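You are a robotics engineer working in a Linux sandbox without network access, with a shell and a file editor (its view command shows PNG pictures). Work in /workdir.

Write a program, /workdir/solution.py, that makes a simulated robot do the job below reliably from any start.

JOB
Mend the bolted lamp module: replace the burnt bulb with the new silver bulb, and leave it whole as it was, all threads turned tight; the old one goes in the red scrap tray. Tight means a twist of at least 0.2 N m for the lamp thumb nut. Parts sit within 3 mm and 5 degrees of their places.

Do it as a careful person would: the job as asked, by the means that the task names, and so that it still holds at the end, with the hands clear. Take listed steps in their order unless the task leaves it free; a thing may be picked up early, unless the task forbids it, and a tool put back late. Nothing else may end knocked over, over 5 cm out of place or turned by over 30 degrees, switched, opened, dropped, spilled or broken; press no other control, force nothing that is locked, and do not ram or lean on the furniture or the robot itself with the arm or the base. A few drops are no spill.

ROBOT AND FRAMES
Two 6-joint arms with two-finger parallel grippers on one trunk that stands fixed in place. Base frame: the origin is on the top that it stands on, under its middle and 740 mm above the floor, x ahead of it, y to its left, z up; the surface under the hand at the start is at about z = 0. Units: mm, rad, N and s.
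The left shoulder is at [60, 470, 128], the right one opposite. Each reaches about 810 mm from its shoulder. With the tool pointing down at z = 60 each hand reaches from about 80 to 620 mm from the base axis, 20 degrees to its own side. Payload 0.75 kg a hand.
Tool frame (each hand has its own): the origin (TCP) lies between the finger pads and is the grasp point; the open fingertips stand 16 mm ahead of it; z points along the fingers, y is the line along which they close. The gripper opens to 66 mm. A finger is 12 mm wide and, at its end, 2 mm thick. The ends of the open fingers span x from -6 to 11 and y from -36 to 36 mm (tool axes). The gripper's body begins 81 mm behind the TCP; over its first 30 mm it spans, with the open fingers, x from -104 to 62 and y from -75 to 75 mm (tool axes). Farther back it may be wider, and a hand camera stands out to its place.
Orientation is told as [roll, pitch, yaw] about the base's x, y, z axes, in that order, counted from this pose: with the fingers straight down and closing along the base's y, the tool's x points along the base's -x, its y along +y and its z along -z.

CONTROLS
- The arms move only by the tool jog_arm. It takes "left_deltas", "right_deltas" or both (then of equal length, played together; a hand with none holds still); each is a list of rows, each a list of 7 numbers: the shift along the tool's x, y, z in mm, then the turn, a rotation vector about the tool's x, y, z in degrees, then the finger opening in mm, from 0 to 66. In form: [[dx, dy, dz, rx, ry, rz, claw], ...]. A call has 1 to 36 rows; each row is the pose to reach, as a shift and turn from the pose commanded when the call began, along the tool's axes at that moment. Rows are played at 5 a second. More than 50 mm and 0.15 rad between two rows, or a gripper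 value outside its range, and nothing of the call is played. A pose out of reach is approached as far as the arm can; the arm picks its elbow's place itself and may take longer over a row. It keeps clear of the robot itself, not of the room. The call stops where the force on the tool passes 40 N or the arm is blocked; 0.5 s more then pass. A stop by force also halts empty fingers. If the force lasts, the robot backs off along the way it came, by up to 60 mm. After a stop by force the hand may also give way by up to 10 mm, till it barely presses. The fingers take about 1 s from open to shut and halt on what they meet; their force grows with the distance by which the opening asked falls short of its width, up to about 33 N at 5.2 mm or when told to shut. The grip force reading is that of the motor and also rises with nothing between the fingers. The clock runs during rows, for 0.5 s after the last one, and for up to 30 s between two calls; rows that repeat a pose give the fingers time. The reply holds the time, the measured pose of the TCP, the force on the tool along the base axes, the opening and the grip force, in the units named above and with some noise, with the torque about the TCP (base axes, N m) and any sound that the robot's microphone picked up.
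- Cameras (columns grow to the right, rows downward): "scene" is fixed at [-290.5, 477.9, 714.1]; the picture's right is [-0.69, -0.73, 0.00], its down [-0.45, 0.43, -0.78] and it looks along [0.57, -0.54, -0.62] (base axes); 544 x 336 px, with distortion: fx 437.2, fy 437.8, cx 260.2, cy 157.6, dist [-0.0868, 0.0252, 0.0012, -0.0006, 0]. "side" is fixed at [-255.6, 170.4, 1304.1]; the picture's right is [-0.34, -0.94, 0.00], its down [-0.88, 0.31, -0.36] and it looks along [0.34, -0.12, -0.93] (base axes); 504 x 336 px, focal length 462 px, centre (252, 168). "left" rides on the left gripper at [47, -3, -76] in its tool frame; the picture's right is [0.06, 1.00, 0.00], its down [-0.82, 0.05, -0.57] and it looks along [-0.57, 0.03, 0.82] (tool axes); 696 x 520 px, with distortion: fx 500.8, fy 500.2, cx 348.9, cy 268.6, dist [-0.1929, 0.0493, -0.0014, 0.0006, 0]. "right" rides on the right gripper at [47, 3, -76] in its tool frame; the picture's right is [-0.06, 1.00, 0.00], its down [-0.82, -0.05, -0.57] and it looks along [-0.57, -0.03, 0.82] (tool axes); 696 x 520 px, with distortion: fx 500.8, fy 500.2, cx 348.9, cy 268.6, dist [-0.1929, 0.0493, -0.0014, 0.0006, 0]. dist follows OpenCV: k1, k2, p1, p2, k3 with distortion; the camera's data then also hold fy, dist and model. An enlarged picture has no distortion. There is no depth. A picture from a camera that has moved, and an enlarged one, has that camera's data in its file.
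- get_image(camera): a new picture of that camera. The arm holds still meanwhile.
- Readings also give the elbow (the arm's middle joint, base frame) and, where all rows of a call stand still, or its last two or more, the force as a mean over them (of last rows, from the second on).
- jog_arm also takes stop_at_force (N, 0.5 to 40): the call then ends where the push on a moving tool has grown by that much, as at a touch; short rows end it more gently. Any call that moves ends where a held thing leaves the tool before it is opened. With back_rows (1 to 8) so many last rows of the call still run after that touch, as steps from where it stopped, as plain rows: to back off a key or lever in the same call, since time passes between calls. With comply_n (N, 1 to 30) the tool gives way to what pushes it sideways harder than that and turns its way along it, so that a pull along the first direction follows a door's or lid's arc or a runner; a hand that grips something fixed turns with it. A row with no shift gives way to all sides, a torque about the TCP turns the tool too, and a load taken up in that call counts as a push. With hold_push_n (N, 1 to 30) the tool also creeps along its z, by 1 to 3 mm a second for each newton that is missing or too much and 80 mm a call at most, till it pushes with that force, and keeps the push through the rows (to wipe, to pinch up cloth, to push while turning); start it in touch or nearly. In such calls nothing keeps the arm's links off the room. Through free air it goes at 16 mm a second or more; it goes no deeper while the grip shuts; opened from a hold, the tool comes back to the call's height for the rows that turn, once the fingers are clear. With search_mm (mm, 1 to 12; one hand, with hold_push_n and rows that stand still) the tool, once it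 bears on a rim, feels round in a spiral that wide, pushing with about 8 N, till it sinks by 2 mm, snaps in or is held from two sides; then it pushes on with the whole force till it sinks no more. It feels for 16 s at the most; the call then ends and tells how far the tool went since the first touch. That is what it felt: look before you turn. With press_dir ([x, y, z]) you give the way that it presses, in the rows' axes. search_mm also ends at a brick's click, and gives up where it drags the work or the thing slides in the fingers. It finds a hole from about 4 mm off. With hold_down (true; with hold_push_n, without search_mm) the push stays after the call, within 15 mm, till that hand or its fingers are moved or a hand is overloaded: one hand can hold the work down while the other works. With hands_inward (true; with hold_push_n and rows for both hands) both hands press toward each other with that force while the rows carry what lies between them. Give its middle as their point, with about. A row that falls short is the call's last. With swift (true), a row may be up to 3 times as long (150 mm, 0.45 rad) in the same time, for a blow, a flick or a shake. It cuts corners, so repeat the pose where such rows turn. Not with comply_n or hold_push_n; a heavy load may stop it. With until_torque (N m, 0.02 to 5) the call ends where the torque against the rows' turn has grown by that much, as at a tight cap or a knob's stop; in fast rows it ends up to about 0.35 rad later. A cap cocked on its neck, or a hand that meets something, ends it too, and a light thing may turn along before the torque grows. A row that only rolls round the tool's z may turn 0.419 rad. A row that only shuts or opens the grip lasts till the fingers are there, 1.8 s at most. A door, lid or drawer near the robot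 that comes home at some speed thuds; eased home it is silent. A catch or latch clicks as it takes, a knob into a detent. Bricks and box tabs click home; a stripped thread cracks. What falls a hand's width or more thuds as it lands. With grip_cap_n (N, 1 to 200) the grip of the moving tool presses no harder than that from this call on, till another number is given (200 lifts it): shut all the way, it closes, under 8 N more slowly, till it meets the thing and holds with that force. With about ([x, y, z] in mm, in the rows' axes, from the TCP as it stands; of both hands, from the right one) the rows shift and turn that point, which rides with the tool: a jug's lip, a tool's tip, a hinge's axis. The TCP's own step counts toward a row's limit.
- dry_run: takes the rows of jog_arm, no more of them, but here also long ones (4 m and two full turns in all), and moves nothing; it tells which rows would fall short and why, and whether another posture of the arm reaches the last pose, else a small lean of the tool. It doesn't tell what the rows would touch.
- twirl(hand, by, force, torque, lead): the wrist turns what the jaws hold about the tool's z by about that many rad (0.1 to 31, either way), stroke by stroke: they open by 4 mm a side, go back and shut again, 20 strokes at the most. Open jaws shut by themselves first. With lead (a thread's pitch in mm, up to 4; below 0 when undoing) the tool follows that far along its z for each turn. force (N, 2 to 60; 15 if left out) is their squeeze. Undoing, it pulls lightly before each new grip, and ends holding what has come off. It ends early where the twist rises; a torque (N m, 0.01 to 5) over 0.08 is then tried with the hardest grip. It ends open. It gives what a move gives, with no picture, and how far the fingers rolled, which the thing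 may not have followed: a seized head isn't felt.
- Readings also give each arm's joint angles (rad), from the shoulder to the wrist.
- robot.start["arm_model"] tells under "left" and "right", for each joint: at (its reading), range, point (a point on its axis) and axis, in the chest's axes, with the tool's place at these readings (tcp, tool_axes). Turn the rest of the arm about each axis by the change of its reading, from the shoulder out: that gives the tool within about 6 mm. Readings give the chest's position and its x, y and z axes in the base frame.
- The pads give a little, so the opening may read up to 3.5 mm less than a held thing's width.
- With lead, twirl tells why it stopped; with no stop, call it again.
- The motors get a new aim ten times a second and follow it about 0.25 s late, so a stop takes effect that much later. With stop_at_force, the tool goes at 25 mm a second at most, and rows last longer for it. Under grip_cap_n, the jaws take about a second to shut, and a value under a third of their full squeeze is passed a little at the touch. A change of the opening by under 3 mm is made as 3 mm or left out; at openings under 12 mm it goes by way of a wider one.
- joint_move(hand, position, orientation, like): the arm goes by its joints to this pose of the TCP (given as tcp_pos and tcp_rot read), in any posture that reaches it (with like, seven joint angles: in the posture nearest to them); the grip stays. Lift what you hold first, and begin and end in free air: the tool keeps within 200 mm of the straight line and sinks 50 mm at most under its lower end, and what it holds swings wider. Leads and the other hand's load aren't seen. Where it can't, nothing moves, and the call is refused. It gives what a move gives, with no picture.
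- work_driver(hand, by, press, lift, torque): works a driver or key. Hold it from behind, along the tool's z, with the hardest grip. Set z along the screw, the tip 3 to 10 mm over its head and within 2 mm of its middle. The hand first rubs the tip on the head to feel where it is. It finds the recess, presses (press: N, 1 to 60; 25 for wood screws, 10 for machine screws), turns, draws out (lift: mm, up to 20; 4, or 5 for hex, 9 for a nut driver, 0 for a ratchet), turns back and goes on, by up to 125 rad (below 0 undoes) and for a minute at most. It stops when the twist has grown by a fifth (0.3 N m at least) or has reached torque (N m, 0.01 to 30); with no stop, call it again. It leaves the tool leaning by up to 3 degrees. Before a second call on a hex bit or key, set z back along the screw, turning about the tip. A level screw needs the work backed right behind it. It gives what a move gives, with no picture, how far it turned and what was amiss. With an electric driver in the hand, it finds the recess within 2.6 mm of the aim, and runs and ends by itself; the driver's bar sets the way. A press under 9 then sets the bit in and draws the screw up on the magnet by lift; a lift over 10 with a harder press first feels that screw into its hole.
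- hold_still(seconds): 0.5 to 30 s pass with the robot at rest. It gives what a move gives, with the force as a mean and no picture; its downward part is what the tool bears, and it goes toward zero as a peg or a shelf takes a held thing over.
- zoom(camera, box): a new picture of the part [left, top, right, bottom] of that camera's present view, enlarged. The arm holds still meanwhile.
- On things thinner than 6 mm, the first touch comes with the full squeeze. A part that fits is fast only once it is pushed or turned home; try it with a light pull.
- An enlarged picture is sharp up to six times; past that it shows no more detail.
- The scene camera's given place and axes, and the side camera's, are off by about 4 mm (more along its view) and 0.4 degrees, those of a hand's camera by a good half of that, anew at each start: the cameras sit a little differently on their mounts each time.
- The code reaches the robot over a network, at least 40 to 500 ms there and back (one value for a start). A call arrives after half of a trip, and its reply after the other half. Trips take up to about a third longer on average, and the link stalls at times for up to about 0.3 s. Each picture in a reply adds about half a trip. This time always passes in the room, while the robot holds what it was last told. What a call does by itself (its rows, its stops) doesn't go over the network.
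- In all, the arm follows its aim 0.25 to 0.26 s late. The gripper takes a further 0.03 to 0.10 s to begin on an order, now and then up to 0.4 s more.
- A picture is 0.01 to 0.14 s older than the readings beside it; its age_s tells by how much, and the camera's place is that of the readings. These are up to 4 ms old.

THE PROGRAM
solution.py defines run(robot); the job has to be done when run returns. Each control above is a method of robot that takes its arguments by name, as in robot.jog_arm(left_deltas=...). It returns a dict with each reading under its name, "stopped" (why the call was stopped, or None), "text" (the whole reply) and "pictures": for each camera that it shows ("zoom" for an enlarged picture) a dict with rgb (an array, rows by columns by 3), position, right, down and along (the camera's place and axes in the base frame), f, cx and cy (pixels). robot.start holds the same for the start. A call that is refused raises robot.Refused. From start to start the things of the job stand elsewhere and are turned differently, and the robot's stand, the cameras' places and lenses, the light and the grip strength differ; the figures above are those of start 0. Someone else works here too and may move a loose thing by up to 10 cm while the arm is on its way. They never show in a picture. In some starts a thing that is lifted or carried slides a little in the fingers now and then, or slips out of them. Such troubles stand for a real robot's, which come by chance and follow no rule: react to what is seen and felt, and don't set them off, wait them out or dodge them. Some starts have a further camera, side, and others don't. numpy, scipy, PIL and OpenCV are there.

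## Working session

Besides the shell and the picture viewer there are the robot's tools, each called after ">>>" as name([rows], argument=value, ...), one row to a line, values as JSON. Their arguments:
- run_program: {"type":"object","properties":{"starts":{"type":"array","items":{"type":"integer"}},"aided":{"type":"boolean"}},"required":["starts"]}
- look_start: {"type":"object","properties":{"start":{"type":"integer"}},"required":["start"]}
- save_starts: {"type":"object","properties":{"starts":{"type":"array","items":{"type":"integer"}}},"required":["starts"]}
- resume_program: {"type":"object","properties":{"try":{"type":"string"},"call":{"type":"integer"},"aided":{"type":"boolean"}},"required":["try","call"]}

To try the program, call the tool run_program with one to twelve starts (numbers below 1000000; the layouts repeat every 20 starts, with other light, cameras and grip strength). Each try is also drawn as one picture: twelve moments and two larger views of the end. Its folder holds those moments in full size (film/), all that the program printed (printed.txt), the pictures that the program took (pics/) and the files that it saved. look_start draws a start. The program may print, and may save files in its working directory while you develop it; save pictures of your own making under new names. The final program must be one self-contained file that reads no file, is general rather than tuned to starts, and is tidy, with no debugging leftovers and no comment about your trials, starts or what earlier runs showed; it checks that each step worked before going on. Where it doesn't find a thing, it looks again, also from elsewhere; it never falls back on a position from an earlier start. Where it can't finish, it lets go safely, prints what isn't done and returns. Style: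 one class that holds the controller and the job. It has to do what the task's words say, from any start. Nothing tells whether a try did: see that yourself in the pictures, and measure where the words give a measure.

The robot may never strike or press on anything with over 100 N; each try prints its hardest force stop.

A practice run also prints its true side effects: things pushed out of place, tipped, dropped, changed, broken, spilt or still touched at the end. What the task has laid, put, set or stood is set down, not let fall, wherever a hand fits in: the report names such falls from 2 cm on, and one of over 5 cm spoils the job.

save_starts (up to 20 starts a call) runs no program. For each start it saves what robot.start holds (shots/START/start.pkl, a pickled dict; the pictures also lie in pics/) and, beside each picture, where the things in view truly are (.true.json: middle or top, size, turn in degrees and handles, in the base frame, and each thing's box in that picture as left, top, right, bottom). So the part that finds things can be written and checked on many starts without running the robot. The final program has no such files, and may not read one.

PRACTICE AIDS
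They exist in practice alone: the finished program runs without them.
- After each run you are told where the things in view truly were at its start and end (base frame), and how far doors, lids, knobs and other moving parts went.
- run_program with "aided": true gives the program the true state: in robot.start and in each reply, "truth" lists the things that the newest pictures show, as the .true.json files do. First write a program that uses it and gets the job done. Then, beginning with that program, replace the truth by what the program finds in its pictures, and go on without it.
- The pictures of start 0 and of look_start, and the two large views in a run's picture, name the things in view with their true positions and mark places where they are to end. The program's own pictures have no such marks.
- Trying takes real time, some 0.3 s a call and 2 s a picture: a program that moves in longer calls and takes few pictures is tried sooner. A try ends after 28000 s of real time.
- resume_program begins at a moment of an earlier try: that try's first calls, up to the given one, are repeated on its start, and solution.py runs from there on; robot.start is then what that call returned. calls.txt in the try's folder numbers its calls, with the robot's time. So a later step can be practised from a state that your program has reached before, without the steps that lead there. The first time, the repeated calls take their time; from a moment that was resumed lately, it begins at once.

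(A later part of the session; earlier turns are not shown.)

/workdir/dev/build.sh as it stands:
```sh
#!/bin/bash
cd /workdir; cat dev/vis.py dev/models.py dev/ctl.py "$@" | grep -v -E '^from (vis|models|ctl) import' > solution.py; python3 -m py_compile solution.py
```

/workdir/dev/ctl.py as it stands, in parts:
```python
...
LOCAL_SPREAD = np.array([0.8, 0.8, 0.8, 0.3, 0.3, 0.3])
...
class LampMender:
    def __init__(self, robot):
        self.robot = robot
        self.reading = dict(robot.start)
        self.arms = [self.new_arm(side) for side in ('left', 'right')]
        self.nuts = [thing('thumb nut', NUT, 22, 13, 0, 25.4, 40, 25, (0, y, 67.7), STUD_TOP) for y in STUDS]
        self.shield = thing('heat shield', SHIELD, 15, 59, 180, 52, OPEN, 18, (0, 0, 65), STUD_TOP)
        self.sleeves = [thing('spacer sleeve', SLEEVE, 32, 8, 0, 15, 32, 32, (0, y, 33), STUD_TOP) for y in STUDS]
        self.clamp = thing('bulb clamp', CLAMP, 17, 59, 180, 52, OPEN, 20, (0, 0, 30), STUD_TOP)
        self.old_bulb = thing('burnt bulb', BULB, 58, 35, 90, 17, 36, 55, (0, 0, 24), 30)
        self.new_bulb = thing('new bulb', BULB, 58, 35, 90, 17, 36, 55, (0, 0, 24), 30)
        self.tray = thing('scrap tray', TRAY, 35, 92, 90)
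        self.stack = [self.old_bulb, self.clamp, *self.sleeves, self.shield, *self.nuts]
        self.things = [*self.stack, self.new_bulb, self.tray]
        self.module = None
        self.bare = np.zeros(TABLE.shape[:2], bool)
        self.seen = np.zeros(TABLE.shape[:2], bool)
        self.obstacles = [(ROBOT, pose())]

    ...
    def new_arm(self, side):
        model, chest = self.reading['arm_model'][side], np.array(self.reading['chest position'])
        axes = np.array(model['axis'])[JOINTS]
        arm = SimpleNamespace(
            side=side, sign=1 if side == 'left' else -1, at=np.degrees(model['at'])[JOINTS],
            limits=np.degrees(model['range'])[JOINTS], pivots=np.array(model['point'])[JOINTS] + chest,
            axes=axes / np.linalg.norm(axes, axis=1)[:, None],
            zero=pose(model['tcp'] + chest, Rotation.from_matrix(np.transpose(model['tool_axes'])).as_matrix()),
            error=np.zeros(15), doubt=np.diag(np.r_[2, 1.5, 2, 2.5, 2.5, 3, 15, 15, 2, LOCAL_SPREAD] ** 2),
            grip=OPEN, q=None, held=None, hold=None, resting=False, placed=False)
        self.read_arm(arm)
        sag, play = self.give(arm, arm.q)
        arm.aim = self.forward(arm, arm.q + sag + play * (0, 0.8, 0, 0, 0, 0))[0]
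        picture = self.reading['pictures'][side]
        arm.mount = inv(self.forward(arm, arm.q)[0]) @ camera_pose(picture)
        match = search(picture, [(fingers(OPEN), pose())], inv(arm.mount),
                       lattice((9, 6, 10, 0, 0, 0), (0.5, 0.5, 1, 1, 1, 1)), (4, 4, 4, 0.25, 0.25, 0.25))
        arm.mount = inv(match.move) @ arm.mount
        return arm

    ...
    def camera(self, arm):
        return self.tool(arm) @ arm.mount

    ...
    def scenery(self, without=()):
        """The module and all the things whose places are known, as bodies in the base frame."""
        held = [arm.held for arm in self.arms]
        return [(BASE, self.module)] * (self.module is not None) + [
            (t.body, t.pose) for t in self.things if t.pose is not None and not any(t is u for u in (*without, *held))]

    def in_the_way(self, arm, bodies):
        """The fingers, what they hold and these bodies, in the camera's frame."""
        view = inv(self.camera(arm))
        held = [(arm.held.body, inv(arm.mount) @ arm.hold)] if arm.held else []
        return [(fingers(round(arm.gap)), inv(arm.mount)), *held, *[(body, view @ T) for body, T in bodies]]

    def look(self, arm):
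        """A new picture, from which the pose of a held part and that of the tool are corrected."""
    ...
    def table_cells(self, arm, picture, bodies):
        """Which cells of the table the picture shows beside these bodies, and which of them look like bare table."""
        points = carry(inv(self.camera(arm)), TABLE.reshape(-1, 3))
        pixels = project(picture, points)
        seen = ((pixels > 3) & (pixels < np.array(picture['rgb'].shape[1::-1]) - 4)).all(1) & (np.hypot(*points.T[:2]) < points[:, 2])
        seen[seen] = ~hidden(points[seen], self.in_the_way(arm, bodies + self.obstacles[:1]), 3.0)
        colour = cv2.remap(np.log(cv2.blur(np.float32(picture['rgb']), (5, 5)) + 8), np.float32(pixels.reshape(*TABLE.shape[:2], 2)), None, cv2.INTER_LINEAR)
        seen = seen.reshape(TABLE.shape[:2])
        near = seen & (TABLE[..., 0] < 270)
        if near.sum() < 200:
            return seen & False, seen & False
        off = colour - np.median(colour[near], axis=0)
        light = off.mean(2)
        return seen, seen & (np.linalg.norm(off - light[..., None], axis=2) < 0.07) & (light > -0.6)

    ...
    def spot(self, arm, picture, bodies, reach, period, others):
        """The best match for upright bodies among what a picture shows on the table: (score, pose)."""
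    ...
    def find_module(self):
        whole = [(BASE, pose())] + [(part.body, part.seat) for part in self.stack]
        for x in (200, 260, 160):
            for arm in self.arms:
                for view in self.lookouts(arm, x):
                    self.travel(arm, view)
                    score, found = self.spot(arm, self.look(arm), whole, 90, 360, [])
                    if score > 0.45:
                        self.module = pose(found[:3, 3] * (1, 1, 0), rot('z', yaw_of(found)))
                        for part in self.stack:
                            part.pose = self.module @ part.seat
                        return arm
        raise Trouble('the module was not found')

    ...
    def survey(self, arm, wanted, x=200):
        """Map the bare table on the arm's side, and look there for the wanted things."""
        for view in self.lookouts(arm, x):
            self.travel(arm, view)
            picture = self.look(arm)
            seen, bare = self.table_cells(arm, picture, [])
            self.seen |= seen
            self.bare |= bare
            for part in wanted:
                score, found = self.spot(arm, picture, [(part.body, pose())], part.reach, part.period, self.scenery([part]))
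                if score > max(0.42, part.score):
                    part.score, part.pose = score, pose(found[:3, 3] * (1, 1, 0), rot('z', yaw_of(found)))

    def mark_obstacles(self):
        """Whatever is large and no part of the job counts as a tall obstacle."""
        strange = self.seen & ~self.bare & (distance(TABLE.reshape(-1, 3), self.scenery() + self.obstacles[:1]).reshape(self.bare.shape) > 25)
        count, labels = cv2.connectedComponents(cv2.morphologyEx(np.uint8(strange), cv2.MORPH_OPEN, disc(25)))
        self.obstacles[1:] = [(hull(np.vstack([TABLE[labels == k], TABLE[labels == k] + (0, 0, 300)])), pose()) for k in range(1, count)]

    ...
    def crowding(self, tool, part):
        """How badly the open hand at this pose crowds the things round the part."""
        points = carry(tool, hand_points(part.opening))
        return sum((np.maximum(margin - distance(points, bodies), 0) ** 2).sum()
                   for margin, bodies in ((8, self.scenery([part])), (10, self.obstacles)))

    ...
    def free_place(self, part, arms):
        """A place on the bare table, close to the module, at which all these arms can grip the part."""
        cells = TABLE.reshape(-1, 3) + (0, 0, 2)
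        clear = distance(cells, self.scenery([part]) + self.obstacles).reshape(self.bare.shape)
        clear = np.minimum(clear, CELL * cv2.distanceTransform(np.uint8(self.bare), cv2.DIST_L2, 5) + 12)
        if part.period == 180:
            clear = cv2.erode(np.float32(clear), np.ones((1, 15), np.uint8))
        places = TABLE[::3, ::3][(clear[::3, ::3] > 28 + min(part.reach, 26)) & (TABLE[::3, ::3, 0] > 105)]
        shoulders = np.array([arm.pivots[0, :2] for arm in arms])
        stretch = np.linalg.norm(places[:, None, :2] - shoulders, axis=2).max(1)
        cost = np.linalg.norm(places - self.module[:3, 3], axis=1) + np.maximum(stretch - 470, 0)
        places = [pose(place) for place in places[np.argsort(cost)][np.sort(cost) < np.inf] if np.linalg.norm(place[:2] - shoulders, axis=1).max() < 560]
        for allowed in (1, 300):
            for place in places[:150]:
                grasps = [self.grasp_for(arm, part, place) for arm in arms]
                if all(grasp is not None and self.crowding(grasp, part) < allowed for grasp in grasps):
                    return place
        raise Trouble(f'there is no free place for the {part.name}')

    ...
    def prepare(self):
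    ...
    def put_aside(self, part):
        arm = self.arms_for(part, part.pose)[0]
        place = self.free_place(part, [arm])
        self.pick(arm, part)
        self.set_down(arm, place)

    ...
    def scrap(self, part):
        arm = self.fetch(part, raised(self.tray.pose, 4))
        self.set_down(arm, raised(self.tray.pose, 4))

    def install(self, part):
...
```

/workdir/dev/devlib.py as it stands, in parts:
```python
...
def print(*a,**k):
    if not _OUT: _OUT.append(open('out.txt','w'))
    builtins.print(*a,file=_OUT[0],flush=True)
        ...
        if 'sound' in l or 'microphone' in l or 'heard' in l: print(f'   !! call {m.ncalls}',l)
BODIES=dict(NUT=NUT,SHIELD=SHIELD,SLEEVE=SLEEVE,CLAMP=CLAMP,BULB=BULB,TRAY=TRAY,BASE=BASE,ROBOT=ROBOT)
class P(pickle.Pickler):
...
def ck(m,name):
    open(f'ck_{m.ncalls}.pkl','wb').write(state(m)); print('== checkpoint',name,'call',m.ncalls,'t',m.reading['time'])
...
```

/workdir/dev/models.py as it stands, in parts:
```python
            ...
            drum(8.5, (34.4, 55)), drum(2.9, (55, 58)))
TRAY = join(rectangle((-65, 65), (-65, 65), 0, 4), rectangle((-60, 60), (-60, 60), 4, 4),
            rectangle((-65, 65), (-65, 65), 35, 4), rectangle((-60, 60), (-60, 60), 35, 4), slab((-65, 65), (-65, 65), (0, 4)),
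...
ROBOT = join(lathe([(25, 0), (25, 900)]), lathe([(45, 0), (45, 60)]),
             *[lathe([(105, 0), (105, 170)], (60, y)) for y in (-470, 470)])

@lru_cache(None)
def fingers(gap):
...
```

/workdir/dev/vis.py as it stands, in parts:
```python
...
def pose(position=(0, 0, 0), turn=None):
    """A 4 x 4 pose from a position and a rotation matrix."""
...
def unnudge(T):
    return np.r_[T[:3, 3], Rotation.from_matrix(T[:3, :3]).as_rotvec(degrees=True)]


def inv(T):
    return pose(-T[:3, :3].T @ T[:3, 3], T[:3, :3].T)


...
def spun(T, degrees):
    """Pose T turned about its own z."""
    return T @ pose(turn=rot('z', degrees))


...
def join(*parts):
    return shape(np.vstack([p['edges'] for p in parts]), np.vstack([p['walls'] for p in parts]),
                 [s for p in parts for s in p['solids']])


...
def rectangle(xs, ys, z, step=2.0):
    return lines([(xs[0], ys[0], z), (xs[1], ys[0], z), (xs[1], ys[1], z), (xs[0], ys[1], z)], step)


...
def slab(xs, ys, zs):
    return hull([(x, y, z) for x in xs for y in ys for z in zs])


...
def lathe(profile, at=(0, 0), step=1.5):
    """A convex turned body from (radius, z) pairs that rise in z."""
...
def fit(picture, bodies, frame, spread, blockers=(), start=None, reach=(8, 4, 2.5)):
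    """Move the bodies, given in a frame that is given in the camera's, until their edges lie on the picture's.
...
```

View /workdir/view/m.png

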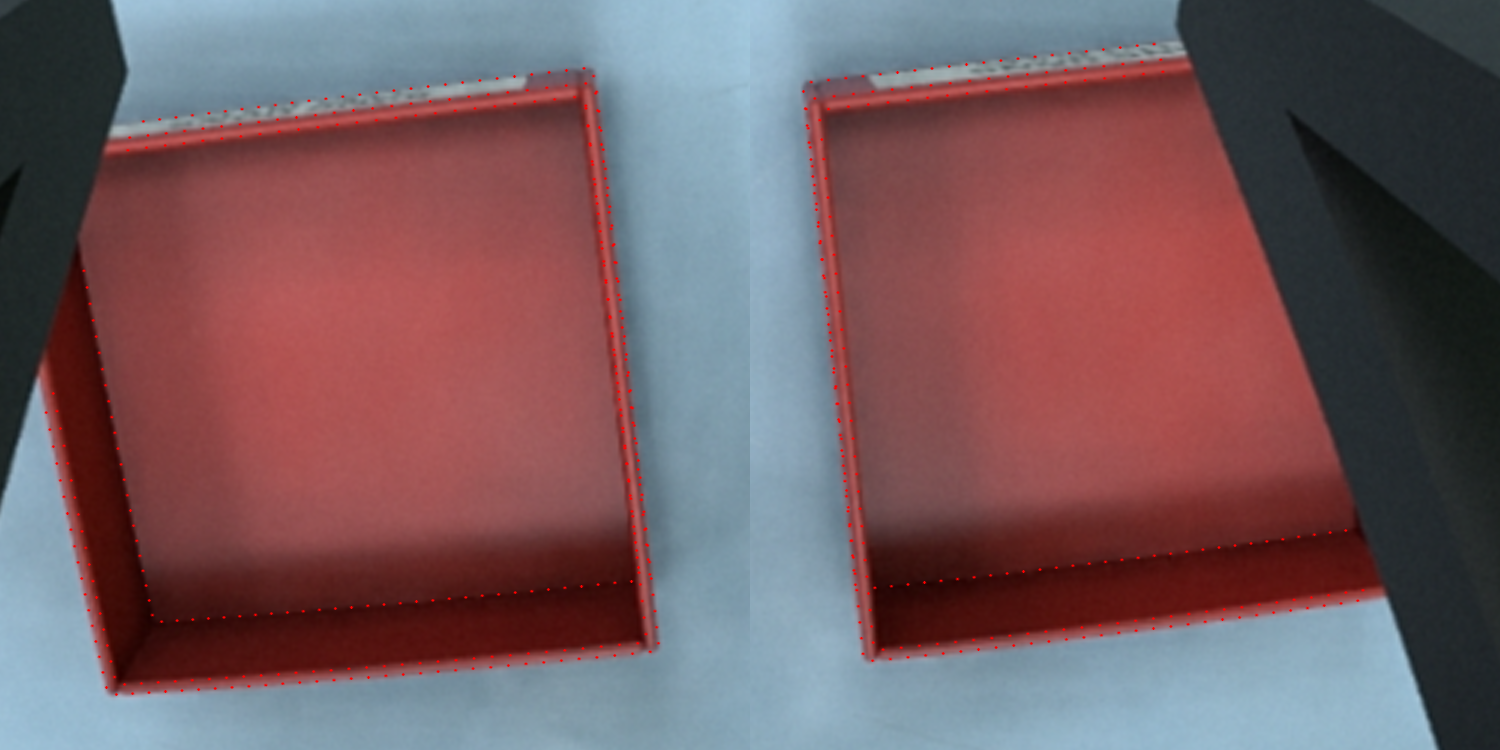

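```bash
cd /workdir/dev; python3 - <<'E'
import re
s=open('models.py').read()
a=s.index('TRAY = join'); b=s.index('@lru_cache')
s=s[:a]+'''TRAY = join(*[rectangle((-half, half), (-half, half), z, 4) for half, z in ((64.1, 0), (61.5, 4), (64.6, 35), (62, 35))],
            *[slab(*spans, (0, 35)) for side in ((-64, -62), (62, 64)) for spans in ((side, (-64, 64)), ((-64, 64), side))],
            slab((-64, 64), (-64, 64), (0, 4)))
POST = join(lathe([(25, 0), (25, 900)]), lathe([(45, 0), (45, 60)]))
ARM_BASE = lathe([(105, 0), (105, 170)])


'''+s[b:]
open('models.py','w').write(s)
s=open('ctl.py').read()
s=s.replace("self.obstacles = [(ROBOT, pose())]","self.obstacles = []")
s=s.replace("np.r_[2, 1.5, 2, 2.5, 2.5, 3, 15, 15, 2, LOCAL_SPREAD]","np.r_[4, 1.5, 2, 2.5, 2.5, 3, 30, 20, 2, LOCAL_SPREAD]")
s=s.replace('''    def in_the_way(self, arm, bodies):''','''    def own_bulk(self):
        """The robot's post and the feet of its arms, as bodies in the base frame."""
        feet = [(arm.pivots[0] + arm.error[6:9]) * (1, 1, 0) for arm in self.arms]
        return [(POST, pose(np.mean([arm.error[6:9] for arm in self.arms], axis=0))), *[(ARM_BASE, pose(foot)) for foot in feet]]

    def in_the_way(self, arm, bodies):''')
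s=s.replace("bodies + self.obstacles[:1]), 3.0)","bodies + self.own_bulk()), 3.0)")
s=s.replace("self.scenery() + self.obstacles[:1])","self.scenery() + self.own_bulk())")
s=s.replace("self.obstacles[1:] = ","self.obstacles = ")
s=s.replace("(10, self.obstacles))","(10, self.own_bulk() + self.obstacles))")
s=s.replace("self.scenery([part]) + self.obstacles)","self.scenery([part]) + self.own_bulk() + self.obstacles)")
s=s.replace('''                    score, found = self.spot(arm, self.look(arm), whole, 90, 360, [])
                    if score > 0.45:
''','''                    picture = self.look(arm)
                    score, found = self.spot(arm, picture, whole, 90, 180, [])
                    if score > 0.5:
                        found = max(found, spun(found, 180), key=lambda T: fit(
                            picture, whole, inv(self.camera(arm)) @ T, np.ones(6), self.in_the_way(arm, [])).score)
''')
s=s.replace("if score > max(0.42, part.score):","if score > max(0.5, part.score):")
open('ctl.py','w').write(s)
s=open('devlib.py').read()
s=s.replace("ROBOT=ROBOT","POST=POST,ARM_BASE=ARM_BASE")
open('devlib.py','w').write(s)
E
cat > e12.py <<'E'
@guarded
def run(robot):
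    m=LampMender(robot)
    m.prepare()
    print('module',unnudge(m.module))
    for p in (m.new_bulb,m.tray): print(p.name,p.pose is not None and unnudge(p.pose),p.score)
    for a in m.arms: print(a.error)
    for part in m.stack[:0:-1]: m.put_aside(part)
    m.scrap(m.old_bulb)
    for part in [m.new_bulb]+m.stack[1:-1]: m.install(part)
    ck(m,'nut on')
E
./build.sh dev/devlib.py dev/e12.py
```

```text
(no output)
```

>>> run_program(starts=[0], aided=true)

```text
start 0: the program ran to its end; ended at 664 s after 334 calls; force stops 0; side effects: lr nut is still touched; picture: runs/015_start0/film.png
truly, at the start (base frame, mm): new silver bulb middle [193.0, 210.0, 28.0], turned -50.0 degrees; bulb clamp middle [250.0, 50.0, 39.0], turned -90.0 degrees; heat shield middle [250.0, 50.0, 72.0], turned -90.0 degrees; spacer sleeve middle [250.0, 92.0, 49.0], turned -90.0 degrees; spacer sleeve middle [250.0, 8.0, 49.0], turned -90.0 degrees; lamp thumb nut middle [250.0, 92.0, 79.0], turned -90.0 degrees; lamp thumb nut middle [250.0, 8.0, 79.0], turned -90.0 degrees; burnt bulb middle [250.0, 50.0, 52.0], turned -90.0 degrees; red scrap tray top [270.0, -240.0, 4.0], turned -90.0 degrees; lamp module leaflet middle [522.0, 135.0, 133.0], turned -89.0 degrees; red scrap tray middle [270.0, -240.0, 18.0], turned -90.0 degrees
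truly, at the end (base frame, mm): new silver bulb middle [250.0, 50.0, 52.0], turned -90.0 degrees; bulb clamp middle [250.0, 50.0, 39.0], turned -90.0 degrees; heat shield middle [250.0, 50.0, 73.0], turned -90.0 degrees; spacer sleeve middle [250.0, 92.0, 49.0], turned -45.0 degrees; spacer sleeve middle [250.0, 8.0, 49.0], turned -91.0 degrees; lamp thumb nut middle [250.0, 92.0, 85.0], turned -175.0 degrees; lamp thumb nut middle [147.0, -14.0, 11.0], turned -4.0 degrees; burnt bulb middle [267.0, -240.0, 32.0], turned -90.0 degrees; red scrap tray top [270.0, -240.0, 4.0], turned -90.0 degrees; lamp module leaflet middle [522.0, 135.0, 133.0], turned -89.0 degrees; red scrap tray middle [270.0, -240.0, 18.0], turned -90.0 degrees
```

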